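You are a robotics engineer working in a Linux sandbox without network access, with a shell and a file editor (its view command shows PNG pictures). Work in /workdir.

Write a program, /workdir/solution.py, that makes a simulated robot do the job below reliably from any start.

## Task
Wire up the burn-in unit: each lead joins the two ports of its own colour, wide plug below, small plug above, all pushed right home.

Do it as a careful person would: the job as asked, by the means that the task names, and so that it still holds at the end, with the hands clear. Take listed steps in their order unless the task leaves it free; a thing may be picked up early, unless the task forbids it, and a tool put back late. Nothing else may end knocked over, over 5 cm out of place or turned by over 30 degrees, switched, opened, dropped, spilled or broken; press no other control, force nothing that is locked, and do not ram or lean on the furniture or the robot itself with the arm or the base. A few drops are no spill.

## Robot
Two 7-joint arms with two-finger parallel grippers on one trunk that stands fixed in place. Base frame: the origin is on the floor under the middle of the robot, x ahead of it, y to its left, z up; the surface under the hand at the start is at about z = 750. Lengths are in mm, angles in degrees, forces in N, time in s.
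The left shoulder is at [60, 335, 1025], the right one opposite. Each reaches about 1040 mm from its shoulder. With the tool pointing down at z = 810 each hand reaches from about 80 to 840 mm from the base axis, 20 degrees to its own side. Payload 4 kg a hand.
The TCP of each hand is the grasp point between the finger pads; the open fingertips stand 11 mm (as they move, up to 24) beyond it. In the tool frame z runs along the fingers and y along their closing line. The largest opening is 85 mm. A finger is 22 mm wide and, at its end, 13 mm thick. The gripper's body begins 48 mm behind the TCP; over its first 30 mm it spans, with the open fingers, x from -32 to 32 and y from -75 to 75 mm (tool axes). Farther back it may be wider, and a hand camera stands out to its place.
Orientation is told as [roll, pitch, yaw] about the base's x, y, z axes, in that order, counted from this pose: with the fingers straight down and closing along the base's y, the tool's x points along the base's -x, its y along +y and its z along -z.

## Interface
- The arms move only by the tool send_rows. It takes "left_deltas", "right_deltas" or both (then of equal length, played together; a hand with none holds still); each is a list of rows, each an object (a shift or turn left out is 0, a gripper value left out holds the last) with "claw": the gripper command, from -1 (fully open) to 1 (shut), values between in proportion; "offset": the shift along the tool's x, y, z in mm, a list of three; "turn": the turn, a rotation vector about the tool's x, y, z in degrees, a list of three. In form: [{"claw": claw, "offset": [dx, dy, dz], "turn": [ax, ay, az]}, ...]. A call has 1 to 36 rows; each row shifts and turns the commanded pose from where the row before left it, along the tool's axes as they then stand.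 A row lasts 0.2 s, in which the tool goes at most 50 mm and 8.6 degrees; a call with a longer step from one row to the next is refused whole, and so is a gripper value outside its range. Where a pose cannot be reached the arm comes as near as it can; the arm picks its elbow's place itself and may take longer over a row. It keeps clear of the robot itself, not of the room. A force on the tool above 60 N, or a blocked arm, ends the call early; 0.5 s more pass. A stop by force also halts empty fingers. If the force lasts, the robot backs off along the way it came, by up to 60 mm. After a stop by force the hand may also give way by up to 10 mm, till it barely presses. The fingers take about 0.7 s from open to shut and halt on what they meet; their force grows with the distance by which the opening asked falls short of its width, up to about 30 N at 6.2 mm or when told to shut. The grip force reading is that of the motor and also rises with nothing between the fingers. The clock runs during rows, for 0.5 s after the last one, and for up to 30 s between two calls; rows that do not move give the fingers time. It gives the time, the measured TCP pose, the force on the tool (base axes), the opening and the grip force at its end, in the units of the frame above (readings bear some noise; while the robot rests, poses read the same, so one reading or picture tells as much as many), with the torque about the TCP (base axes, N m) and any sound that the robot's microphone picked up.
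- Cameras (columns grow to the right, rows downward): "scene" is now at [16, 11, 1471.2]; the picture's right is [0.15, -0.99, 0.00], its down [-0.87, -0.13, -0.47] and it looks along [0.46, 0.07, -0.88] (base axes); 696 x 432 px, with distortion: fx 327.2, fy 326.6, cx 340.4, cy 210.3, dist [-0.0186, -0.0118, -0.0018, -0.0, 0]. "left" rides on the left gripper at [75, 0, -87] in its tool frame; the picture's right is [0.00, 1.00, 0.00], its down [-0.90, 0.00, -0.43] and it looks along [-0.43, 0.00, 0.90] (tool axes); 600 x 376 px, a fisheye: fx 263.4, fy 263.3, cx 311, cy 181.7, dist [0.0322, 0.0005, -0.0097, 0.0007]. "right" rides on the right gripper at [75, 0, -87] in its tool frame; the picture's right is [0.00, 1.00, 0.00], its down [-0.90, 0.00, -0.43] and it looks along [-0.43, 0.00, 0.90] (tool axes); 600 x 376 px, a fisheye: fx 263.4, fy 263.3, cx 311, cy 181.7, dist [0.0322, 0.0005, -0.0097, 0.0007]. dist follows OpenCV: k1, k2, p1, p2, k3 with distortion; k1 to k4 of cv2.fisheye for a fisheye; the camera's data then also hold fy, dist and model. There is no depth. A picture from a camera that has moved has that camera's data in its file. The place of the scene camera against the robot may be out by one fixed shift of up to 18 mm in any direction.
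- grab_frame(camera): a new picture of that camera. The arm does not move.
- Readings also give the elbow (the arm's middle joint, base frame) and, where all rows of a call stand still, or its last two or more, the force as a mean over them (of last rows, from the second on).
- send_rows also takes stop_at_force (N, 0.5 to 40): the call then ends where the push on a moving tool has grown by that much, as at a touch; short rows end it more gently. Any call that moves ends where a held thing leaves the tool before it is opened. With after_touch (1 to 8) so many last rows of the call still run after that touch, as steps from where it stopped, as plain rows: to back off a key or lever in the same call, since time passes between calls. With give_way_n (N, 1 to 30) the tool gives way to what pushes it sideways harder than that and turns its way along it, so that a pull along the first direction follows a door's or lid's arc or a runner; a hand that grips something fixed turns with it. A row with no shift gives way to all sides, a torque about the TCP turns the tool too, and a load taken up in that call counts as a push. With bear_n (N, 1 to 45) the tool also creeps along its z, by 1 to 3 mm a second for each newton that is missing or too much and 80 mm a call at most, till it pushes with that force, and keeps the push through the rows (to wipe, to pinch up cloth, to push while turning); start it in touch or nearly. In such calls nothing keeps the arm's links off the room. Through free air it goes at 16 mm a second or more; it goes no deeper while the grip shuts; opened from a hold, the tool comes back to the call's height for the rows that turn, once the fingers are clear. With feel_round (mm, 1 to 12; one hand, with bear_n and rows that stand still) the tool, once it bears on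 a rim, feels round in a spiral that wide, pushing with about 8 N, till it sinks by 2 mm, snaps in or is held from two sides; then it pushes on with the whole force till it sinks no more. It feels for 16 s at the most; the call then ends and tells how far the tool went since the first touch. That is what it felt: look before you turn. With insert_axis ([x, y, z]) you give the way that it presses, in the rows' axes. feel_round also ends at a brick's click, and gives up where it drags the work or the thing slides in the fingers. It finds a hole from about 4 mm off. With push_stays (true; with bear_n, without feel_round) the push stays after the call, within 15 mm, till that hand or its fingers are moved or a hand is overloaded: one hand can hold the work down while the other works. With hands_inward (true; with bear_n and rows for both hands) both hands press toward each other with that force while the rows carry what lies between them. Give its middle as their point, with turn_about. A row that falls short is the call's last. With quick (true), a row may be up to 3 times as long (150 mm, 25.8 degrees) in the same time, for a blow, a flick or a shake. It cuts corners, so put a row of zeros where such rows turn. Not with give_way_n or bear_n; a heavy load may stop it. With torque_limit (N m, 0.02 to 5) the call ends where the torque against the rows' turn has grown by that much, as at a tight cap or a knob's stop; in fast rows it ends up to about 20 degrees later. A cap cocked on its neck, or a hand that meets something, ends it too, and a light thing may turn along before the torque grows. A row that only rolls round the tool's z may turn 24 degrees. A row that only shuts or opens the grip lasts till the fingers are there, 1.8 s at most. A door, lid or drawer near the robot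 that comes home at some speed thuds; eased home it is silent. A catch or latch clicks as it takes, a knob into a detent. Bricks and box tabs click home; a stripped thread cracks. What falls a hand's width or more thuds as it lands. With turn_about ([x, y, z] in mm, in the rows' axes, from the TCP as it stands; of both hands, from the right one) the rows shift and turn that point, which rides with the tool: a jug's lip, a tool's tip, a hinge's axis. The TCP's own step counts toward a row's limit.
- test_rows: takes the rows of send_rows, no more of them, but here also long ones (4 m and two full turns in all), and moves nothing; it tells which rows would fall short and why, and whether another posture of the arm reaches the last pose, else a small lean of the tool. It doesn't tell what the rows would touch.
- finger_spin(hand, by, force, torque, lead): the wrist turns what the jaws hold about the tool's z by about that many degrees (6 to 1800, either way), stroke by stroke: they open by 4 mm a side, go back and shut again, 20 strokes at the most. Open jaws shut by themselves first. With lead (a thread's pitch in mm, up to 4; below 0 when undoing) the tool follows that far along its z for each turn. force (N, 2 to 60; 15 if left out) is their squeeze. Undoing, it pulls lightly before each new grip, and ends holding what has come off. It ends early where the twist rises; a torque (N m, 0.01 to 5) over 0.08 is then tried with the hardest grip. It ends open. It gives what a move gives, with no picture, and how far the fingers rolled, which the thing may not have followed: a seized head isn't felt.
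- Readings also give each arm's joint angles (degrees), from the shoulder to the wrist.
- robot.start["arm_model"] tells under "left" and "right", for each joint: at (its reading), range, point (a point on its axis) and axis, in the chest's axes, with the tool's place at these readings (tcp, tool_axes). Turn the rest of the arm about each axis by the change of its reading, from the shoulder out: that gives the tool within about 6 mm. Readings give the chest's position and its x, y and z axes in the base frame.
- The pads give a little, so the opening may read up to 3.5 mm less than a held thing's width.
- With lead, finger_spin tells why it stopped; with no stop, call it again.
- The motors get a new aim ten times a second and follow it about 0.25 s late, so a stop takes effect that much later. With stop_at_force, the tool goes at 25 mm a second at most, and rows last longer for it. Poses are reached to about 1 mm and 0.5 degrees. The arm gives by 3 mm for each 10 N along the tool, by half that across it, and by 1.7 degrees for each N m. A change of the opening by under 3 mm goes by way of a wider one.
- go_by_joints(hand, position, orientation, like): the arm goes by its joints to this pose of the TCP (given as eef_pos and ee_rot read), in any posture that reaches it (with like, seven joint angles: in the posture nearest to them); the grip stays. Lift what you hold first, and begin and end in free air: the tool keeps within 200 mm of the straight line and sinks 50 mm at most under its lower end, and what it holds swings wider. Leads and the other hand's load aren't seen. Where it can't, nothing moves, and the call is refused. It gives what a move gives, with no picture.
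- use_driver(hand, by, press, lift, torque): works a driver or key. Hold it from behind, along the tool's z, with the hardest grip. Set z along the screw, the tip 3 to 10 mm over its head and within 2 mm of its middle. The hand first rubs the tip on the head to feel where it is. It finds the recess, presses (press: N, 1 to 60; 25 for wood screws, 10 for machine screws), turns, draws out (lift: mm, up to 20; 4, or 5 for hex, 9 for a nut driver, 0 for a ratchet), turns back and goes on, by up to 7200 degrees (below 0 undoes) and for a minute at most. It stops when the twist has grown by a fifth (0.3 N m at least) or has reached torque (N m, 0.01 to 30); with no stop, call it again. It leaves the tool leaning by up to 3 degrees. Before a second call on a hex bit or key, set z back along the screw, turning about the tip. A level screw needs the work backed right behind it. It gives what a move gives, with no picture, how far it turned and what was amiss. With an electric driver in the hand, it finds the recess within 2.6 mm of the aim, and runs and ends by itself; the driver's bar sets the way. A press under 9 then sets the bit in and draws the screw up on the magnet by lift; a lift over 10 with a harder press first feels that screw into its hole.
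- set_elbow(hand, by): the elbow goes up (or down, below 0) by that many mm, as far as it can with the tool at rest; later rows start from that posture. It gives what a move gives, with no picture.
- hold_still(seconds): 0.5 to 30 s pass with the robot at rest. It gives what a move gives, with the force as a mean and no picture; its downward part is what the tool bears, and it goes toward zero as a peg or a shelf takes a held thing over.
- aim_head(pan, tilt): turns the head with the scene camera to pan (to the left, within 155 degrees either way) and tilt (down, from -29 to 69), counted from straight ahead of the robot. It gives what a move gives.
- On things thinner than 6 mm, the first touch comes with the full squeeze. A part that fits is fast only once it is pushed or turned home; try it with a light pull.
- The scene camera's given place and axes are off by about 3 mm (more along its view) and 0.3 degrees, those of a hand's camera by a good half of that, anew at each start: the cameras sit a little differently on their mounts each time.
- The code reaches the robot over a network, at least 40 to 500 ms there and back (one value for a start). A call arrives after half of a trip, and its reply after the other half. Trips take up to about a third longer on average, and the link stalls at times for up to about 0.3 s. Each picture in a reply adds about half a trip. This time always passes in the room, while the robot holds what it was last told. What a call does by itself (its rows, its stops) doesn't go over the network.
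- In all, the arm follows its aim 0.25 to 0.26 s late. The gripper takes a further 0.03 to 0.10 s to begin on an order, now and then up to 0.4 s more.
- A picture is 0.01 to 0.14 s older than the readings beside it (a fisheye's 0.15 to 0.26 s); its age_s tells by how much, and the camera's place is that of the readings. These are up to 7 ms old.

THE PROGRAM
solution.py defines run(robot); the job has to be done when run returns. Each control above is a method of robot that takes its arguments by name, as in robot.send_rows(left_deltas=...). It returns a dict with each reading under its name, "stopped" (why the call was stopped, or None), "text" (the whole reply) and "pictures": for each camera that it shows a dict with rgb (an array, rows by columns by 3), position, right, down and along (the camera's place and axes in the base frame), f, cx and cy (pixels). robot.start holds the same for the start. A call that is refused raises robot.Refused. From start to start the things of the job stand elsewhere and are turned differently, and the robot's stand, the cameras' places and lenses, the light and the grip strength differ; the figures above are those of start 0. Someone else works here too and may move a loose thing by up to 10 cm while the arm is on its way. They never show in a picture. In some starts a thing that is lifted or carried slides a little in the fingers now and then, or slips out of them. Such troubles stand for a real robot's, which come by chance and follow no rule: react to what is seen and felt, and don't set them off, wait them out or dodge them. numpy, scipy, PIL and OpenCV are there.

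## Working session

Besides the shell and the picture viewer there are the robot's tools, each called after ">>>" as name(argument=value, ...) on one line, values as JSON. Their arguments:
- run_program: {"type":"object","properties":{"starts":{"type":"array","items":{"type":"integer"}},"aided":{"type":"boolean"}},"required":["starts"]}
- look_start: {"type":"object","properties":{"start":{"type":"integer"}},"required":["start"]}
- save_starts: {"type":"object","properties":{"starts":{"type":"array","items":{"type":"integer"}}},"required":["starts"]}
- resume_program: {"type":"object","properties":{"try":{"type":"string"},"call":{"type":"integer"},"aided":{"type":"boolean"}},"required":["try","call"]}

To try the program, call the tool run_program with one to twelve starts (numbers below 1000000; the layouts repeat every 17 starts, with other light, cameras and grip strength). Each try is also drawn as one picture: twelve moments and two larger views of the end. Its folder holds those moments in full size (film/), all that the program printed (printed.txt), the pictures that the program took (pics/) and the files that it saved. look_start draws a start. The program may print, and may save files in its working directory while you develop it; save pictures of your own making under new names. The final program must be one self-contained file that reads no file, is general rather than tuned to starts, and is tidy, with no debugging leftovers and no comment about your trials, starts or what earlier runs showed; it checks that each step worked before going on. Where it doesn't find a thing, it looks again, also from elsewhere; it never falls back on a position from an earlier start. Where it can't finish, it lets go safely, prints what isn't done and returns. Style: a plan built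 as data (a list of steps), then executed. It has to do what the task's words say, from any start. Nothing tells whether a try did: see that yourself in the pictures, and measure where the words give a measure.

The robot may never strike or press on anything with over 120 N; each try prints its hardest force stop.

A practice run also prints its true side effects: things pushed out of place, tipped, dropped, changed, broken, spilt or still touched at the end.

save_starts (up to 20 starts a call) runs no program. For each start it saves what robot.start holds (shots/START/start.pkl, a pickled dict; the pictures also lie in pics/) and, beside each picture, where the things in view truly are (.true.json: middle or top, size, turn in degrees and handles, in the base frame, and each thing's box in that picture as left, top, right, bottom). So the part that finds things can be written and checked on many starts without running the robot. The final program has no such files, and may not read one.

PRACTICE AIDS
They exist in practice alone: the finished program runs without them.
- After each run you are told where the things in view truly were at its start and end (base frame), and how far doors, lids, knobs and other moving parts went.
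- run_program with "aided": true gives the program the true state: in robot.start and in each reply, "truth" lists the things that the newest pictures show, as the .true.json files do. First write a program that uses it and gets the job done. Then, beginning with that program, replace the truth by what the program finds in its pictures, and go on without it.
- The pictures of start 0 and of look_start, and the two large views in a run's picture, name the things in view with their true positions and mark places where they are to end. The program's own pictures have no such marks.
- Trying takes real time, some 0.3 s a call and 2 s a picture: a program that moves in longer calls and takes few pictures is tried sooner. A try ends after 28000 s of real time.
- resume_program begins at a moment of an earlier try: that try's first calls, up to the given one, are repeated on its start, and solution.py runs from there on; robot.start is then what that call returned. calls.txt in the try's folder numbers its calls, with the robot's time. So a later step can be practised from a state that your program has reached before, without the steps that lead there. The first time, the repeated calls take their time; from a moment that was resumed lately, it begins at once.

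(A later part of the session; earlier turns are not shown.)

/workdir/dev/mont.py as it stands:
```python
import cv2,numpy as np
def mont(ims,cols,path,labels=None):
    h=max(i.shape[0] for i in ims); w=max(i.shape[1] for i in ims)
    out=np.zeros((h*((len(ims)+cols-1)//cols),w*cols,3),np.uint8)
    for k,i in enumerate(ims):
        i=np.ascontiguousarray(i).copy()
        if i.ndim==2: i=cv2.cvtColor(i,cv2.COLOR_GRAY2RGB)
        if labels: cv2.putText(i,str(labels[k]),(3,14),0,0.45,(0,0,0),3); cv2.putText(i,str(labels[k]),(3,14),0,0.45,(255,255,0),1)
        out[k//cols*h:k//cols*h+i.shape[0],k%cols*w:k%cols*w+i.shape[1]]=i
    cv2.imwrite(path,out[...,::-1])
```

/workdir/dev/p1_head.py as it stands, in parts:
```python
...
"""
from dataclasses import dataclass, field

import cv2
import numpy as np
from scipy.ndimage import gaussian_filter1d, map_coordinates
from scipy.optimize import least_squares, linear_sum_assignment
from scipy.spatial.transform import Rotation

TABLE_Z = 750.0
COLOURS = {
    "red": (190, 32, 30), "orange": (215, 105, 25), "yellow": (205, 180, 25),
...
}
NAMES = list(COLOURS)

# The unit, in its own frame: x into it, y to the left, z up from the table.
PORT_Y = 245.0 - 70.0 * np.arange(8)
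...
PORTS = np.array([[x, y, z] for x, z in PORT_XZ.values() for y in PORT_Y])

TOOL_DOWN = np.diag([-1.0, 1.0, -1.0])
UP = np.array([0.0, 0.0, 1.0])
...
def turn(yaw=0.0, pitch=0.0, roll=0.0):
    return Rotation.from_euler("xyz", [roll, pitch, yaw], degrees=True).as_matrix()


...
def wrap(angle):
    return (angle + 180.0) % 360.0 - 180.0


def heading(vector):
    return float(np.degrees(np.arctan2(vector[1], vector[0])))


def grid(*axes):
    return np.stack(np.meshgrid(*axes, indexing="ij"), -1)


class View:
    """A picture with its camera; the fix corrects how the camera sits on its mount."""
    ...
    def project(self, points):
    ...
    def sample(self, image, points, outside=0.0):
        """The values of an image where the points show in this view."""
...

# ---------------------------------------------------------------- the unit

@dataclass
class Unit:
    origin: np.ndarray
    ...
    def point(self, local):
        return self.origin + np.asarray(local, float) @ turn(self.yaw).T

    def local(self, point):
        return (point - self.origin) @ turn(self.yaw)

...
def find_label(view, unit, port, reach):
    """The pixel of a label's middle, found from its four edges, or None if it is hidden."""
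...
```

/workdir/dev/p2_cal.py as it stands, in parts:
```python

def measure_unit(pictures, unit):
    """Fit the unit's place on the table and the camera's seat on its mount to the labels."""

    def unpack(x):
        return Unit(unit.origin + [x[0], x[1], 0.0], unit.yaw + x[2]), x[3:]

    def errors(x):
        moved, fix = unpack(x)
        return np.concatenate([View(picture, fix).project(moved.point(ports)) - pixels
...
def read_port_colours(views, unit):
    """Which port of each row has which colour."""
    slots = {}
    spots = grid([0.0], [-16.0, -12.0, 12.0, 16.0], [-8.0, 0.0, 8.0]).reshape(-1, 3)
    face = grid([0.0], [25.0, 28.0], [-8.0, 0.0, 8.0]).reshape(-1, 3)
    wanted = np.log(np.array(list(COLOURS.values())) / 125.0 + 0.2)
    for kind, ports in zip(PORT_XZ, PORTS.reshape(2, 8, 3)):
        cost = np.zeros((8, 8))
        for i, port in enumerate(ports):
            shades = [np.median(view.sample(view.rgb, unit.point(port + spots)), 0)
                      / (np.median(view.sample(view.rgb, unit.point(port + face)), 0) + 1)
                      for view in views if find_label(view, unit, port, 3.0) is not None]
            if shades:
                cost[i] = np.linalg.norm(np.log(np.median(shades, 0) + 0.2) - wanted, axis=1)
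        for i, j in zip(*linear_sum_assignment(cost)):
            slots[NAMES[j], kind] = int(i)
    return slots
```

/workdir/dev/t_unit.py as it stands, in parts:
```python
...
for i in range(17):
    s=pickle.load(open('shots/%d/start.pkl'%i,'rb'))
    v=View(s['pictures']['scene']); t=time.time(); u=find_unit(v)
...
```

View /workdir/v/a.png

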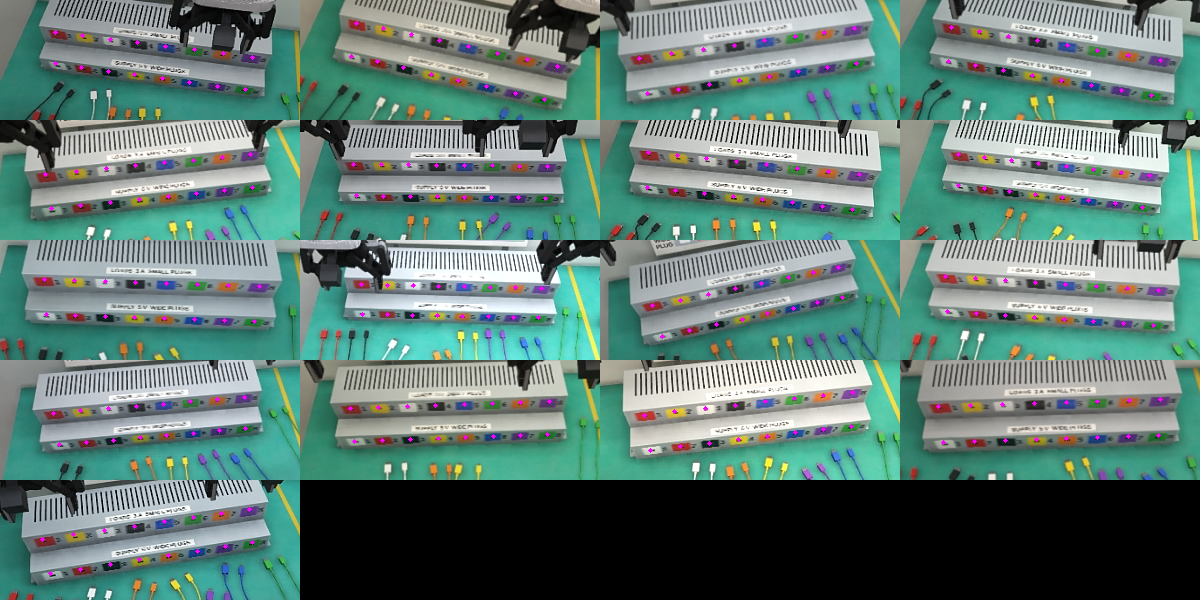

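```bash
cd /workdir; cat > dev/t_cal2.py <<'EOF'
import sys,pickle,time; sys.path.insert(0,'dev')
exec(open('dev/p1_head.py').read()+open('dev/p2_cal.py').read())
from mont import *
np.set_printoptions(precision=2,suppress=True,linewidth=200)
for st,o in ((5,[540,40,750]),(11,[490,90,750]),(4,[640,-60,750])):
    d=pickle.load(open(f'runs/007_start{st}/data.pkl','rb'))
    u=Unit(np.array(o,float),0.); F={}
    for h in ('left','right'):
        pics=d['cal'][h]+[p for n,p in d['near'] if n==h]
        S=[]
        for p in pics:
            f=[(q,find_label(View(p),u,q,9.)) for q in PORTS]; f=[a for a in f if a[1] is not None]
            if f: S.append((p,*map(np.array,zip(*f))))
        def E(x): return [View(p,x).project(u.point(q))-px for p,q,px in S]
        x=least_squares(lambda x:np.concatenate(E(x)).ravel(),np.zeros(6),loss='cauchy',f_scale=0.7).x
        F[h]=x
        print(st,h,x); print('   ',' '.join('%d:%s/%.1f'%(len(e),np.median(e,0).round(1),np.median(np.abs(e-np.median(e,0)))) for e in E(x)))
    pickle.dump((u.origin,u.yaw,F),open(f'runs/007_start{st}/cal.pkl','wb'))
ims=[]
for st in (5,11,4):
    d=pickle.load(open(f'runs/007_start{st}/data.pkl','rb')); ims+=[d['near'][i][1]['rgb'][::-1,::-1][110:] for i in (3,15)]
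mont(ims,2,'v/a.png')
EOF
python3 dev/t_cal2.py
```

```text
5 left [ 2.43  1.6  -0.94 -0.18 -0.05 -0.04]
    8:[ 0.2 -0.1]/0.2 6:[ 0.  -0.2]/0.2 7:[0.2 0. ]/0.1 9:[0.1 0.1]/0.2 4:[0.1 0.2]/0.1 5:[-0.  -0.5]/0.2 6:[-0.3 -0.2]/0.2 2:[-0.1  0.5]/0.1 5:[ 0.1 -0. ]/0.2 7:[0.2 0.2]/0.1 3:[-0.3  0.2]/0.1 4:[-0.3  0. ]/0.1 5:[-0.9  0.1]/0.1 1:[0.1 0.3]/0.0
5 right [ 2.1  -2.77  2.43 -0.15 -0.05 -0.06]
    8:[ 0.1 -0.1]/0.1 6:[-0.6  0.2]/0.2 11:[0.7 0.3]/0.2 9:[1.2 0.1]/0.2 4:[0.3 0.4]/0.2 7:[-0.1 -0. ]/0.1 8:[-0.1 -0.5]/0.1 4:[0.  0.2]/0.1 6:[-0.2  0. ]/0.2 8:[-0.4 -0.1]/0.1 3:[-0.8 -0.6]/0.1 4:[ 0.1 -0. ]/0.2 6:[ 0.3 -0. ]/0.2 3:[ 0.1 -0.4]/0.1
11 left [-0.1  -0.59 -1.13 -0.18 -0.06  0.07]
    10:[-0.  -0.1]/0.1 6:[0.3 0.5]/0.3 7:[-0.   0.1]/0.1 10:[0.2 0.5]/0.1 4:[ 0.6 -0.1]/0.3 7:[-0.2 -0.1]/0.3 8:[-0.1 -0.3]/0.3 2:[ 0.2 -0.2]/0.2 6:[ 0.1 -0.1]/0.1 9:[-0.4 -0.2]/0.2 3:[ 0.  -0.1]/0.2 4:[-0.1 -0.1]/0.1 5:[0.2 0. ]/0.1 2:[ 0.1 -0.2]/0.1
11 right [ 2.23  2.98  0.05  0.13 -0.1   0.15]
    8:[0. 0.]/0.1 6:[ 0.6 -0.7]/0.2 8:[-0.4  0.2]/0.1 9:[ 0.3 -0.3]/0.2 3:[-0.2  0.3]/0.1 6:[-0.1  0.3]/0.1 5:[ 0.1 -0.1]/0.2 3:[-0.2  0.1]/0.2 3:[0.1 0.6]/0.1 3:[-0.2  0. ]/0.1 2:[0.1 0.1]/0.0 4:[-0.3  0. ]/0.1 4:[ 0.1 -0.2]/0.2 2:[-0.4  0.1]/0.1
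4 left [ 1.6   0.37 -3.08 -0.31  0.   -0.15]
    6:[0.4 0.2]/0.3 5:[-1.1  0.2]/0.3 8:[ 0.1 -0.3]/0.3 10:[0.9 0.8]/0.3 4:[-0.6 -0.2]/0.2 6:[-0.6  0.3]/0.3 9:[ 0.4 -0.5]/0.3 2:[2.4 0.9]/1.9 5:[ 0.7 -0.3]/0.1 7:[-0.5 -0.6]/0.1 4:[-0.6  0.4]/0.1 4:[ 0.1 -0.3]/0.3 5:[-1. -0.]/0.3 2:[-0.3  0.8]/0.1
4 right [ 0.43  0.37 -6.49 -0.31 -0.05  0.04]
    6:[ 0.6 -0.1]/0.2 5:[0.7 0.2]/0.2 9:[-0.1 -0.2]/0.1 7:[-0.1 -0.2]/0.1 2:[0.1 0.6]/0.2 6:[-0.1 -0.3]/0.1 8:[ 0.4 -0.1]/0.2 1:[-1.3  0.3]/0.0 5:[-0.1  0.2]/0.2 6:[-0.5  0.3]/0.1 3:[-0.6  0.8]/0.1 3:[-0.6  0.1]/0.1 5:[ 0.1 -0. ]/0.1 2:[0.3 0.4]/0.5
```

View /workdir/v/a.png

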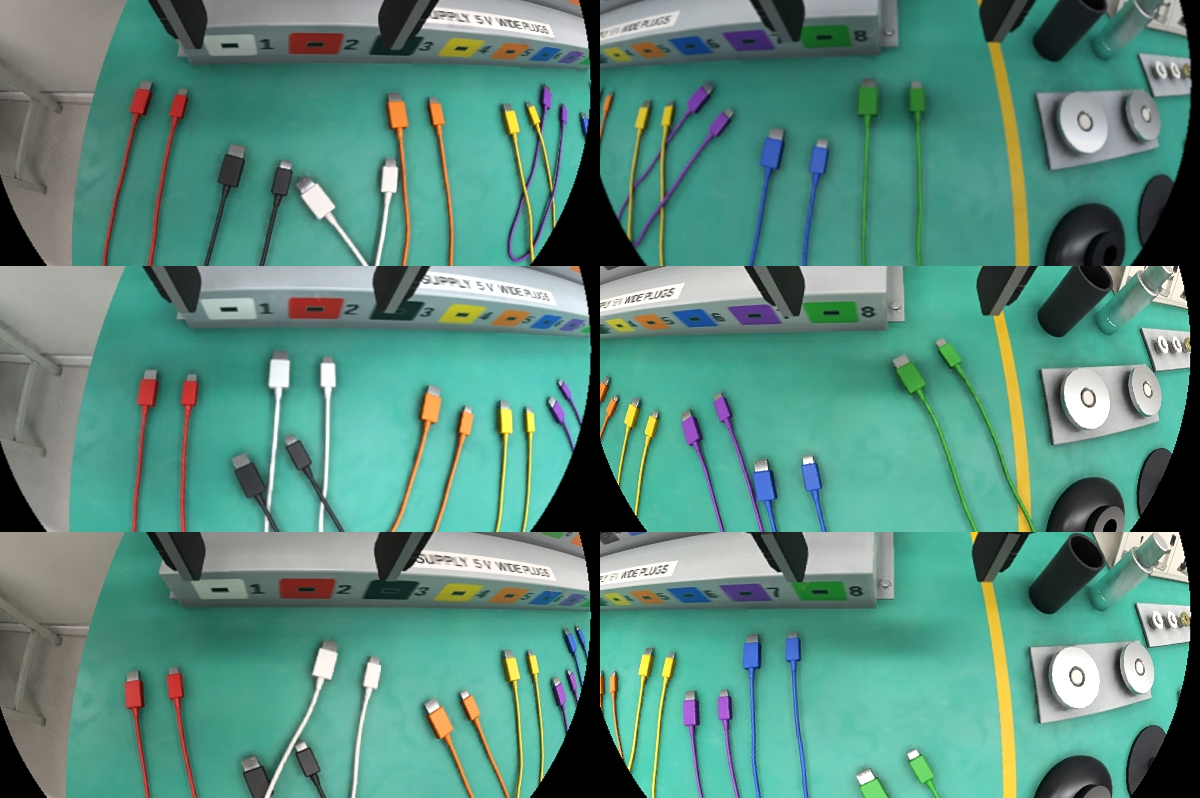

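```bash
cd /workdir; cat > dev/t_col.py <<'EOF'
import sys,pickle,time; sys.path.insert(0,'dev')
from p1_head import *
np.set_printoptions(precision=2,suppress=True,linewidth=200)
def stats(v,o):
    P=np.array(o)+grid(np.arange(-200,-15,1.),np.arange(-330,330,1.),[6.])[:,:,0]
    uv=v.project(P); ok=(uv[...,1]<205)&(uv[...,1]>3)&(np.abs(uv[...,0]-300)<230)
    im=v.sample(v.rgb,P)
    hsv=cv2.cvtColor(im/255,cv2.COLOR_RGB2HSV); h,s,val=hsv[...,0],hsv[...,1],hsv[...,2]
    mat=np.median(im[ok&(h>150)&(h<190)&(s>.3)],0)
    out=[mat.round().astype(int)]
    for m in [((h<10)|(h>345))&(s>.5),(h>14)&(h<35)&(s>.5),(h>42)&(h<65)&(s>.5),(h>100)&(h<135)&(s>.4),(h>205)&(h<240)&(s>.4),(h>255)&(h<300)&(s>.4),(s<.2)&(val>.6),(val<.3)&(s<.35)]:
        m=cv2.erode((m&ok).astype(np.uint8),np.ones((8,8)))>0
        out.append(np.median(im[m],0).round().astype(int) if m.sum()>10 else '-')
    return ' '.join(str(x).replace(' ',',').replace(',,',',').replace('[,','[') for x in out)
print('mat',NAMES)
for st in (5,11,4):
    d=pickle.load(open(f'runs/007_start{st}/data.pkl','rb')); o,y,F=pickle.load(open(f'runs/007_start{st}/cal.pkl','rb'))
    for i in (1,4,10,13): h,p=d['near'][i]; print(st,h,stats(View(p,F[h]),o))
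U={0:(490,90),1:(540,-10),2:(540,-60),3:(590,90),6:(540,40),7:(490,40),8:(490,-10),9:(590,-60),10:(490,-60),12:(540,40),13:(540,40),14:(490,-110),15:(540,-10),16:(540,-60)}
for i in U:
    s=pickle.load(open('shots/%d/start.pkl'%i,'rb'))
    for h in ('left','right'): print(i,h,stats(View(s['pictures'][h]),[*U[i],750]))
EOF
python3 dev/t_col.py
```

```text
mat ['red', 'orange', 'yellow', 'green', 'blue', 'purple', 'white', 'black']
5 left [60,135,120] - [180,90,28] [221,192,51] - [74,112,211] [134,73,177] [193,187,185] [61,60,62]
5 left [63,139,123] [159,48,46] [211,111,39] [251,220,60] - - [148,79,196] [219,213,210] [49,48,50]
5 right [65,150,134] - [205,108,35] [230,206,52] - [72,112,214] [137,77,189] [226,226,225] -
5 right [61,140,125] - [202,111,43] [206,183,38] [65,158,68] [71,104,192] [97,49,139] - -
11 left [70,165,149] - [223,124,40] [245,227,74] - [88,135,245] [164,110,217] [215,220,220] [60,63,66]
11 left [72,168,152] [183,61,60] [251,158,79] [255,245,94] - - [169,108,225] [215,221,222] [47,50,52]
11 right [69,153,132] - [227,123,41] [238,209,65] - [84,118,207] [156,99,188] [223,217,208] [60,60,60]
11 right [74,163,140] - [232,127,45] [240,209,50] [82,185,79] [90,122,210] [153,93,188] - -
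4 left [81,173,150] - [247,138,50] [255,236,83] - [85,129,231] [188,121,220] [236,230,221] [69,68,69]
4 left [73,154,134] [186,68,65] [244,156,86] [244,227,90] - - [170,105,202] [229,221,214] [51,50,50]
4 right [87,186,161] - [255,159,65] [255,243,80] - [88,135,241] [190,126,224] [255,255,246] -
4 right [93,195,171] - [255,166,67] [255,247,66] [113,225,109] [88,131,232] [175,108,213] - -
0 left [70,150,137] [164,48,47] [221,129,67] [239,213,71] - [77,114,204] [137,88,184] [236,234,231] [49,51,54]
0 right [50,123,114] [135,52,53] [176,101,40] [183,170,43] - [55,88,172] [101,62,152] [187,195,200] [49,39,41]
1 left [79,164,130] [209,55,44] [251,142,61] [253,220,60] [73,159,70] [71,111,197] [163,94,186] [255,249,225] [61,59,54]
1 right [64,145,117] - [223,123,40] [229,200,46] [76,167,70] [64,103,187] [145,84,171] [225,220,203] [44,45,42]
2 left [76,168,152] [200,62,59] [232,146,66] [235,219,66] [85,184,93] [75,122,207] [148,91,199] [238,245,246] [65,68,70]
2 right [79,171,154] - [237,143,58] [240,218,64] [95,194,100] [90,130,225] [157,92,204] [244,249,249] -
3 left [67,148,126] [178,48,42] [228,135,59] [226,198,50] - [62,101,178] [138,80,171] [226,221,210] [39,40,39]
3 right [61,145,126] [147,52,48] [214,125,47] [215,193,40] - [70,109,197] [138,81,179] [211,214,208] [36,41,41]
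6 left [83,163,143] [201,68,64] [251,150,71] [252,231,73] - [76,117,201] [151,95,185] [253,249,244] -
6 right [67,141,121] [158,54,50] [220,121,42] [231,204,47] - [79,113,199] [134,80,165] [219,216,208] [41,44,43]
7 left [82,157,136] [188,65,59] [223,136,59] [230,209,77] [88,175,88] [87,125,198] [161,105,189] [232,227,219] -
7 right [92,196,168] - [253,151,53] [255,252,83] [116,222,113] [119,164,254] [190,124,230] [255,255,254] -
8 left [76,165,147] [209,69,67] [247,143,66] [254,234,79] - [78,119,210] [144,92,194] [254,255,254] [68,71,73]
8 right [65,146,131] [172,73,71] [219,122,49] [227,205,56] - [68,105,200] [132,82,182] [225,226,224] [55,58,60]
9 left [67,161,154] [165,47,47] [209,151,84] [208,210,66] - [61,112,206] [129,79,193] [207,220,225] [41,47,52]
9 right [86,196,181] [195,69,65] [255,174,72] [255,254,69] - [84,139,253] [164,92,222] [254,255,255] [53,60,63]
10 left [68,145,127] [170,49,46] [219,125,58] [220,196,65] - [68,99,172] [132,84,169] [223,221,214] [55,55,56]
10 right [68,151,137] [158,60,60] [214,117,43] [229,206,56] - [83,117,215] [141,86,193] [225,226,228] [47,48,52]
12 left [67,149,141] [179,80,84] [219,140,71] [223,214,74] - [66,113,204] [137,92,199] [210,223,229] [60,66,72]
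12 right [72,157,147] [181,69,70] [239,139,55] [243,221,64] - [80,119,222] [149,92,205] [226,229,233] [57,60,65]
13 left [77,163,138] [179,51,45] [233,145,64] [236,217,68] - [84,123,203] [153,96,186] [229,231,220] [73,74,72]
13 right [69,159,132] [173,55,47] [230,133,43] [236,213,51] - [85,122,204] [144,82,177] [229,230,218] [44,46,44]
14 left [76,148,128] [179,53,48] [220,133,59] [222,198,58] - [71,106,178] [151,93,177] [218,213,204] -
14 right [94,188,163] - [254,156,60] [255,240,68] [105,205,100] [98,138,240] [185,110,221] [255,255,251] [67,65,64]
15 left [75,153,130] [196,54,48] [246,143,67] [253,222,61] [83,179,83] [75,114,197] [152,88,185] [254,246,234] [60,59,56]
15 right [76,164,138] [197,68,60] [254,147,57] [255,232,47] [93,197,87] [90,125,220] [168,93,202] [255,255,247] [54,54,52]
16 left [58,133,128] [165,43,43] [208,127,64] [213,198,65] [71,162,85] [55,96,193] [127,85,184] [210,216,225] [41,45,50]
16 right [63,152,145] [159,56,55] [231,136,53] [240,224,64] [78,191,96] [64,112,225] [143,95,211] [230,240,249] [40,46,51]
```

```bash
cd /workdir; python3 - <<'EOF'
s=open('dev/p1_head.py').read()
a=s.index("COLOURS = {"); b=s.index("NAMES =")
s=s[:a]+'''MAT = np.array([72.0, 157.0, 138.0])
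COLOURS = {
    "red": (182, 58, 55), "orange": (232, 133, 50), "yellow": (238, 215, 60),
    "green": (85, 185, 88), "blue": (78, 118, 210), "purple": (150, 92, 195),
    "white": (228, 228, 224), "black": (52, 53, 55),
}
HUES = {  # middle, half range, least saturation
    "red": (358, 14, 0.42), "orange": (26, 12, 0.5), "yellow": (54, 14, 0.5),
    "green": (118, 22, 0.38), "blue": (222, 18, 0.42), "purple": (277, 25, 0.33),
}
'''+s[b:]
s=s.replace('''TOOL_DOWN =''','''# The plugs, as length, width and height.
BODY = {"wide": np.array([24.0, 16.0, 8.0]), "small": np.array([21.0, 12.3, 6.5])}
SHELL = {"wide": np.array([9.0, 12.0, 4.5]), "small": np.array([7.0, 8.3, 2.5])}
RELIEF_LENGTH = 10.0

TOOL_DOWN =''')
s=s.replace("from dataclasses import dataclass, field\n","from dataclasses import dataclass, field\nfrom functools import cached_property\n")
s=s.replace("from scipy.ndimage import gaussian_filter1d, map_coordinates\n","from scipy.ndimage import distance_transform_edt, maximum_filter\n").replace("import Rotation\n","import Rotation\nfrom scipy.special import expit\n")
s=s.replace('''

# ---------------------------------------------------------------- the unit
''','''
    @cached_property
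    def balanced(self):
        """The picture with its light and colour cast taken out by way of the mat."""
        image = self.rgb.astype(np.float32)
        hue, saturation, value = cv2.split(cv2.cvtColor(image / 255, cv2.COLOR_RGB2HSV))
        mat = (np.abs(hue - 168) < 20) & (saturation > 0.35) & (value > 0.2)
        if mat.sum() < 500:
            return image
        gain = MAT / np.median(image[mat], 0)
        return image * (gain[1] * (gain / gain[1]) ** [0.6, 1.0, 1.0]).astype(np.float32)

    @cached_property
    def classes(self):
        """For each pixel the index of its lead colour, or BARE for the mat, or OTHER."""
        smooth = cv2.GaussianBlur(self.balanced, (0, 0), 0.5)
        hue, saturation, value = cv2.split(cv2.cvtColor(smooth / 255, cv2.COLOR_RGB2HSV))
        classes = np.full(hue.shape, OTHER, np.uint8)
        classes[(np.abs(hue - 167) < 19) & (saturation > 0.36)] = BARE
        classes[(saturation < 0.22) & (value > 0.58)] = NAMES.index("white")
        classes[(saturation < 0.36) & (value < 0.36)] = NAMES.index("black")
        for name, (middle, half, least) in HUES.items():
            classes[(np.abs(wrap(hue - middle)) < half) & (saturation > least) & (value > 0.18)] = NAMES.index(name)
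        return classes

    @cached_property
    def open_sight(self):
        """The pixels that neither the lens's rim nor the open fingers cover."""
        rows, columns = np.indices(self.rgb.shape[:2])
        rows, columns = rows - self.picture["cy"], columns - self.picture["cx"]
        between = (np.abs(columns) < 72) & (rows < 130)
        return (np.hypot(rows, columns) < 270) & ((rows < 24) | between)


# ---------------------------------------------------------------- the unit
''')
s=s.replace("NAMES = list(COLOURS)\n","NAMES = list(COLOURS)\nBARE, OTHER = 8, 9\n")
open('dev/p1_head.py','w').write(s)
s=open('dev/p2_cal.py').read()
s=s.replace("/ 125.0 + 0.2","/ 165.0 + 0.1")
open('dev/p2_cal.py','w').write(s)
EOF
cat > dev/p3_plug.py <<'EOF'


# ---------------------------------------------------------------- the plugs

@dataclass
class Plug:
    """A plug's body: its middle, and axes with x towards the tip and y across its width."""
    colour: str
    kind: str
    centre: np.ndarray
    axes: np.ndarray
    score: float = 0.0

    @property
    def yaw(self):
        return heading(self.axes[:, 0])

    @property
    def pitch(self):
        return -float(np.degrees(np.arcsin(self.axes[2, 0])))

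    @property
    def roll(self):
        return float(np.degrees(np.arctan2(self.axes[2, 1], self.axes[2, 2])) + 90.0) % 180.0 - 90.0

    def point(self, local):
        return self.centre + np.asarray(local, float) @ self.axes.T


def plug_template(length, width, shell):
    """Points of a plug seen from above: where its colour must show, must not, and where metal is."""
    half = length / 2
    body = grid(np.linspace(1.5 - half, half - 1.5, 7), np.linspace(1.3 - width / 2, width / 2 - 1.3, 4))
    tail = grid(-half - np.array([2.0, 4.0, 6.0, 8.0, 10.0, 13.0]), [0.0])
    sides = grid(np.linspace(1.5 - half, half - 1.5, 6), [-width / 2 - 1.7, width / 2 + 1.7])
    ends = np.concatenate([grid([-half - 3, -half - 7], [-5.5, 5.5]).reshape(-1, 2),
                           grid([half + shell + 3, half + shell + 6], [-1.5, 1.5]).reshape(-1, 2)])
    metal = grid([half + 2.5, half + shell - 2], [-2.0, 0.0, 2.0])
    return [part.reshape(-1, 2) for part in (body, tail, sides, ends, metal)]


def spot_plugs(views, colour, area, heights):
    """Rough poses of whatever looks like a plug of this colour at the area's points, best first."""
    index = NAMES.index(colour)
    own = [np.where(v.open_sight, np.where(v.classes == index, 1.0, 0.35 * (v.classes != BARE)), np.nan) for v in views]
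    grey = [np.where(v.open_sight, (v.classes >= NAMES.index("white")) & (v.classes != BARE), np.nan) for v in views]

    def evidence(images, points):
        values = np.array([v.sample(image, points, np.nan) for v, image in zip(views, images)])
        known = np.isfinite(values)
        mean = np.where(known, values, 0.0).sum(0) / np.maximum(known.sum(0), 1)
        return 0.5 * (mean + np.minimum(mean, np.where(known, values, 1.0).min(0)))

    disc = cv2.getStructuringElement(cv2.MORPH_ELLIPSE, (5, 5)).astype(np.float32)
    layers = np.array([cv2.filter2D(evidence(own, area + h * UP), -1, disc / disc.sum()) for h in heights])
    layers = np.array([cv2.GaussianBlur(layer, (0, 0), 1.5) - 0.0008 * h for layer, h in zip(layers, heights)])
    blobs = layers.max(0)
    peaks = np.argwhere((blobs == maximum_filter(blobs, 7)) & (blobs > 0.48))
    peaks = sorted(map(tuple, peaks), key=lambda at: -blobs[at])[:12]

    yaws = np.arange(-180.0, 180.0, 7.5)
    spins = np.array([turn(yaw)[:2, :2] for yaw in yaws])
    shifts = grid(np.arange(-7, 7.1, 2), np.arange(-3, 3.1, 1.0)).reshape(-1, 2)
    patch = grid(np.arange(-45.0, 45.1, 0.5), np.arange(-45.0, 45.1, 0.5), [0.0])[:, :, 0]
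    found = []
    for at in peaks:
        seed = area[at] + heights[layers[(slice(None), *at)].argmax()] * UP
        colours, metals = evidence(own, seed + patch), evidence(grey, seed + patch)
        for kind, roll in (("wide", 0), ("small", 0), ("wide", 90), ("small", 90)):
            parts = plug_template(BODY[kind][0], BODY[kind][2 if roll else 1], SHELL[kind][0])
            means = []
            for part, image in zip(parts, (colours, colours, colours, colours, metals)):
                xy = np.einsum("yij,spj->yspi", spins, shifts[:, None] + part)
                i, j = np.moveaxis(np.rint(2 * xy + 90).astype(int), -1, 0)
                means.append(image[i, j].mean(-1))
            score = 1.3 * means[0] + 0.45 * means[1] - 0.8 * means[2] - 0.6 * means[3] + 0.25 * means[4] - 1.0
            y, s = np.unravel_index(score.argmax(), score.shape)
            centre = seed + np.append(spins[y] @ shifts[s], 0.0)
            found.append(Plug(colour, kind, centre, turn(yaws[y], 0.0, roll), score.max() - 0.12 * bool(roll)))
    return sorted((plug for plug in found if plug.score > 0.2), key=lambda plug: -plug.score)


BOX_CORNERS = grid([-0.5, 0.5], [-0.5, 0.5], [-0.5, 0.5]).reshape(8, 3)
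BOX_FACES = np.array([[0, 1, 3, 2], [4, 6, 7, 5], [0, 4, 5, 1], [2, 3, 7, 6], [0, 2, 6, 4], [1, 5, 7, 3]])


def quad_cover(quads, pixels, blur):
    """How much of each pixel each quadrangle covers; those that face away cover nothing."""
    edges = np.roll(quads, -1, 1) - quads
    normals = edges[..., ::-1] * [1.0, -1.0] / (np.linalg.norm(edges, axis=2, keepdims=True) + 1e-9)
    inside = expit((normals @ pixels.T - (normals * quads).sum(-1, keepdims=True)) / blur)
    return (inside[:, 0] + inside[:, 2] - 1).clip(0) * (inside[:, 1] + inside[:, 3] - 1).clip(0)


def plug_outline(plug, view):
    """The faces of body, shell and strain relief that the view shows, as pixel quadrangles."""
    body, shell = BODY[plug.kind], SHELL[plug.kind]
    eye = (view.centre - plug.centre) @ plug.axes
    facing = BOX_FACES[[0, 2, 4] + (eye > 0)]
    across = np.cross(eye, [1.0, 0.0, 0.0])
    across /= np.linalg.norm(across)
    root, end = np.array([-body[0] / 2, 0, 0]), np.array([-body[0] / 2 - RELIEF_LENGTH, 0, 0])
    relief = [root + 2.6 * across, end + 2.0 * across, end - 2.0 * across, root - 2.6 * across]
    quads = np.concatenate([(BOX_CORNERS * body)[facing],
                            (BOX_CORNERS * shell + [(body[0] + shell[0]) / 2, 0, 0])[facing], [relief]])
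    return view.project(plug.point(quads))


def fit_plug(guesses, views, free=(True,) * 6):
    """Fit each guess to the views' pixels; the best fit, scored by the share of pixels it explains."""
    index = NAMES.index(guesses[0].colour)
    along_mat = np.outer(MAT, MAT) / (MAT @ MAT)
    whiten = np.eye(3) - 0.55 * along_mat
    crops = []
    for view in views:
        region = np.zeros(view.classes.shape, np.uint8)
        for guess in guesses:
            cv2.fillConvexPoly(region, cv2.convexHull(plug_outline(guess, view).reshape(-1, 2).astype(np.int32)), 1)
        region = (cv2.dilate(region, np.ones((7, 7))) > 0) & view.open_sight
        foreign = cv2.morphologyEx(((view.classes < NAMES.index("white")) & (view.classes != index)).astype(np.uint8),
                                   cv2.MORPH_OPEN, np.ones((2, 2)))
        region &= cv2.dilate(foreign, np.ones((3, 3))) == 0
        own = region & (view.classes == index)
        if own.sum() > 30:
            behind = region & (view.classes == BARE)
            behind = behind if behind.sum() > 30 else region & ~own
            crops.append((view, np.argwhere(region)[:, ::-1].astype(float), view.balanced[region] @ whiten,
                          np.median(view.balanced[own], 0) @ whiten, np.median(view.balanced[behind], 0) @ whiten))
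    if not crops:
        return None
    metal = np.full(3, 120.0) @ whiten

    def errors(plug, shifts):
        out = []
        for (view, pixels, seen, own, behind), shift in zip(crops, shifts):
            cover = quad_cover(plug_outline(plug, view) + shift, pixels, 0.42)
            body = cover[:3].sum(0).clip(0, 1)
            relief = cover[6] * (1 - cover[1:3].sum(0).clip(0, 1))
            shell = cover[3:6].sum(0).clip(0, 1) * (1 - body)
            cover[0] *= 1 - relief
            bare = (1 - cover[:3].sum(0) - relief - shell).clip(0)
            shares = np.stack([*cover[:3], relief, shell, bare])
            tints = np.array([own, own, own, own, metal, behind])
            normal = (shares @ shares.T) * (tints @ tints.T)
            ridge = 3.0 * np.diag((tints * tints).sum(1))
            shades = np.linalg.solve(normal + ridge, ((shares @ seen) * tints).sum(1) + ridge.diagonal() * 0.85)
            shades = shades.clip([0.3, 0.3, 0.3, 0.6, 0.3, 0.6], [1.4, 1.4, 1.4, 1.4, 2.2, 1.4])
            miss = (seen - shares.T @ (shades[:, None] * tints)) / (0.22 * np.linalg.norm(own - behind) + 4.0)
            size = (miss * miss).sum(1, keepdims=True)
            out.append(miss / np.sqrt(1 + size))
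        return np.concatenate(out)

    def moved(guess, x):
        x = x[:6] * free
        return Plug(guess.colour, guess.kind, guess.centre + guess.axes @ x[:3],
                    guess.axes @ Rotation.from_rotvec(x[3:], degrees=True).as_matrix())

    fits = []
    spread = np.array([4.0, 4.0, 4.0, 4.0, 3.0, 10.0] + [0.25] * 2 * len(crops))
    for guess in guesses:
        x = least_squares(lambda x: np.append(errors(moved(guess, x), x[6:].reshape(-1, 2)), 0.5 * x / spread),
                          np.zeros(len(spread)), x_scale=spread, method="lm", max_nfev=12 * len(spread), ftol=1e-3).x
        plug = moved(guess, x)
        plug.score = 1.0 - (errors(plug, x[6:].reshape(-1, 2)) ** 2).sum(1).mean()
        fits.append(plug)
    return max(fits, key=lambda plug: plug.score)
EOF
cat > dev/t_plug.py <<'EOF'
import sys,pickle,time; sys.path.insert(0,'dev')
exec(''.join(open(f'dev/{f}.py').read() for f in ('p1_head','p2_cal','p3_plug')))
from mont import *
np.set_printoptions(precision=1,suppress=True,linewidth=200)
ims=[];labs=[];E=[]
for st in (5,11,4):
    d=pickle.load(open(f'runs/007_start{st}/data.pkl','rb')); o,y,F=pickle.load(open(f'runs/007_start{st}/cal.pkl','rb'))
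    u=Unit(o,y); T={t['name']:t for t in d['truth']}
    for name,t in T.items():
        if 'plug' not in name: continue
        col,kind,_=name.split(); c=np.array(t['centre']); yl=u.local(c)[1]
        k=int(np.argmin(np.abs(np.array([40,150,260,-40,-150,-260])-yl)))
        views=[View(p,F[h]) for h,p in d['near'][3*k:3*k+3]]
        t0=time.time()
        area=u.point(grid(np.arange(-230,-8,2.),np.arange(yl-100,yl+100,2.),[0.])[:,:,0])
        g=spot_plugs(views,col,area,[5,12,20,30,42]); t1=time.time()
        near=[p for p in g if np.linalg.norm(p.centre-c)<16]
        if not near: print(st,name,'MISSED'); continue
        p=fit_plug([q for q in near if q.score>near[0].score-0.25][:3],views)
        mid=p.point([SHELL[p.kind][0]/2,0,0]); dy=(p.yaw-t['yaw']-90+90)%180-90
        print(st,name,[(q.kind[0],int(q.roll),round(q.score,2)) for q in near[:2]],'far %.2f'%max([q.score for q in g if all(np.linalg.norm(q.centre-np.array(T[f'{col} {kk} plug']['centre']))>16 for kk in BODY)]+[0]),'->',p.kind,(mid-c)@turn(p.yaw),'yaw %.1f pitch %.1f (%d) roll %.1f sc %.2f'%(dy,p.pitch,t['tilt']-90,p.roll,p.score),'%.1f %.1f'%(t1-t0,time.time()-t1))
        E.append(list((mid-c)@turn(p.yaw))+[dy,p.pitch,p.roll])
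        v=views[0]; q=plug_outline(p,v); cc=v.project(p.centre).astype(int)
        im=cv2.resize(cv2.getRectSubPix(v.rgb,(61,61),(float(cc[0]),float(cc[1]))),None,fx=3,fy=3,interpolation=cv2.INTER_CUBIC)
        cv2.polylines(im,list(((q-cc+30.5)*3*16-8).astype(np.int32)),True,(255,0,255),1,cv2.LINE_AA,4); ims.append(im[::-1,::-1]); labs.append(name[:-5])
print(np.mean(E,0),np.std(E,0))
mont(ims,8,'v/a.png',labs)
EOF
python3 dev/t_plug.py 2>&1 | sed 's/np.float[0-9]*//g'
```

```text
5 red wide plug [('w', 0, (0.84)), ('s', 0, (0.39))] far 0.00 -> wide [ 1.5  1.6 -4.3] yaw -0.2 pitch 0.3 (0) roll 1.0 sc 0.90 0.6 0.3
5 red small plug [('s', 0, (0.87)), ('w', 0, (0.53))] far 0.00 -> small [ 0.9  0.7 -1.9] yaw -0.2 pitch 1.6 (0) roll -0.7 sc 0.90 0.5 0.4
5 black wide plug [('w', 0, (0.88)), ('s', 0, (0.74))] far 0.35 -> wide [ 0.9  0.5 -2.2] yaw -0.6 pitch 3.1 (0) roll 11.4 sc 0.68 0.5 1.7
5 black small plug [('s', 0, (0.87)), ('w', 0, (0.43))] far 0.00 -> small [ 0.2  0.6 -1. ] yaw -1.0 pitch -4.8 (0) roll -4.2 sc 0.64 0.8 0.6
5 white wide plug [('w', 0, (0.96)), ('s', 0, (0.55))] far 0.39 -> wide [ 1.2  0.4 -4.4] yaw 0.4 pitch 1.6 (0) roll 1.4 sc 0.90 0.6 0.6
5 white small plug [('s', 0, (0.94)), ('w', 0, (0.58))] far 0.39 -> small [ 0.6 -0.6 -2.6] yaw 0.2 pitch 2.4 (0) roll -10.5 sc 0.89 0.5 0.3
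5 orange wide plug [('w', 0, (0.88)), ('s', 0, (0.4))] far 0.00 -> wide [ 1.4 -0.7 -3.2] yaw 0.5 pitch 0.8 (0) roll 0.0 sc 0.89 0.3 0.3
5 orange small plug [('s', 0, (0.91)), ('w', 0, (0.51))] far 0.00 -> small [ 1.   0.3 -1.1] yaw 0.0 pitch 1.7 (0) roll 3.0 sc 0.89 0.4 0.3
5 yellow wide plug [('w', 0, (0.87)), ('s', 0, (0.39))] far 0.00 -> wide [ 1.1 -0.1 -3.1] yaw 0.2 pitch 1.5 (-1) roll 0.2 sc 0.91 0.4 0.6
5 yellow small plug [('s', 0, (0.85)), ('w', 0, (0.51))] far 0.00 -> small [ 0.4 -0.2 -2.2] yaw 0.3 pitch 4.4 (-3) roll -1.3 sc 0.87 0.4 0.4
11 red wide plug [('w', 0, (0.86)), ('s', 0, (0.41))] far 0.00 -> wide [ 1.6  0.8 -3.4] yaw 0.1 pitch 0.7 (0) roll 2.5 sc 0.89 0.3 0.4
11 red small plug [('s', 0, (0.93)), ('w', 0, (0.53))] far 0.00 -> small [ 1.2 -0.  -1.4] yaw 0.2 pitch 1.4 (0) roll 4.4 sc 0.88 0.4 0.5
11 black wide plug [('w', 0, (0.45)), ('w', 0, (0.34))] far 0.00 -> wide [-0.   0.7  1. ] yaw -0.2 pitch 3.6 (-2) roll 7.4 sc 0.52 0.4 3.8
11 black small plug [('s', 0, (0.86)), ('w', -90, (0.5))] far 0.44 -> small [ 0.8  0.6 -3.4] yaw 0.9 pitch 3.2 (-2) roll 5.4 sc 0.71 0.5 0.5
11 white wide plug [('w', 0, (0.85)), ('s', 0, (0.55))] far 0.00 -> wide [ 0.9  0.5 -2.8] yaw -0.3 pitch 0.9 (0) roll 1.4 sc 0.92 0.4 0.4
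11 white small plug [('s', 0, (0.96)), ('w', 0, (0.58))] far 0.00 -> small [ 1.3  0.2 -1.3] yaw 0.6 pitch 1.3 (0) roll 2.3 sc 0.90 0.5 0.3
11 orange wide plug [('w', 0, (0.84)), ('s', 0, (0.44))] far 0.00 -> wide [ 1.2  1.  -3.3] yaw 0.1 pitch 1.5 (0) roll 3.4 sc 0.91 0.4 0.4
11 orange small plug [('s', 0, (0.84)), ('w', 0, (0.55))] far 0.30 -> small [ 0.8  0.9 -1.1] yaw 0.8 pitch 3.4 (0) roll 2.7 sc 0.87 0.7 0.5
11 yellow wide plug [('w', 0, (0.87)), ('s', 0, (0.44))] far 0.00 -> wide [ 0.4  0.8 -3.6] yaw 0.5 pitch 1.7 (0) roll 3.2 sc 0.89 0.4 0.4
11 yellow small plug [('s', 0, (0.87)), ('w', 0, (0.6))] far 0.00 -> small [ 0.1 -0.3 -2.5] yaw -0.0 pitch 2.2 (0) roll 0.3 sc 0.87 0.4 0.4
4 red wide plug [('w', 0, (0.9)), ('s', 0, (0.46))] far 0.00 -> wide [ 1.1  1.4 -4.8] yaw 0.5 pitch 1.1 (0) roll -0.3 sc 0.89 0.3 0.5
4 red small plug [('s', 0, (0.95)), ('w', 0, (0.52))] far 0.00 -> small [ 1.   0.5 -2.1] yaw 0.8 pitch 3.3 (0) roll 3.3 sc 0.88 0.4 0.4
4 black wide plug [('w', 0, (0.38))] far 0.38 -> wide [-0.5  0.1 -1.7] yaw -0.5 pitch 5.3 (0) roll 5.0 sc 0.45 0.9 0.5
4 black small plug [('s', 0, (0.72)), ('w', -90, (0.41))] far 0.37 -> small [0.5 0.1 1.6] yaw 0.2 pitch -4.8 (0) roll -2.1 sc 0.58 0.7 0.5
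4 white wide plug [('w', 0, (0.89)), ('s', 0, (0.53))] far 0.00 -> wide [ 1.7  0.7 -4.4] yaw -0.0 pitch 1.6 (0) roll 2.8 sc 0.90 0.4 0.4
4 white small plug [('s', 0, (0.88)), ('w', 0, (0.5))] far 0.46 -> small [ 1.  -0.5 -2.8] yaw 0.0 pitch 3.4 (0) roll 0.8 sc 0.88 0.5 0.3
4 orange wide plug [('w', 0, (0.88)), ('s', 0, (0.44))] far 0.00 -> wide [ 0.8  0.4 -4.3] yaw -0.0 pitch 1.2 (0) roll 2.7 sc 0.88 0.5 0.4
4 orange small plug [('s', 0, (0.79)), ('w', 0, (0.44))] far 0.00 -> small [ 0.2  0.1 -2.9] yaw 0.0 pitch 2.9 (0) roll 2.8 sc 0.85 0.5 0.4
4 yellow wide plug [('w', 0, (0.92)), ('s', 0, (0.47))] far 0.29 -> wide [ 0.3  0.2 -3.3] yaw 0.2 pitch 1.0 (0) roll 1.6 sc 0.91 0.5 0.5
4 yellow small plug [('s', 0, (0.9)), ('w', 0, (0.53))] far 0.29 -> small [ 0.3  0.1 -1. ] yaw 0.4 pitch 2.1 (0) roll 1.1 sc 0.88 0.5 0.3
[ 0.8  0.4 -2.5  0.1  1.7  1.7] [0.5 0.5 1.5 0.4 2.1 3.7]
```

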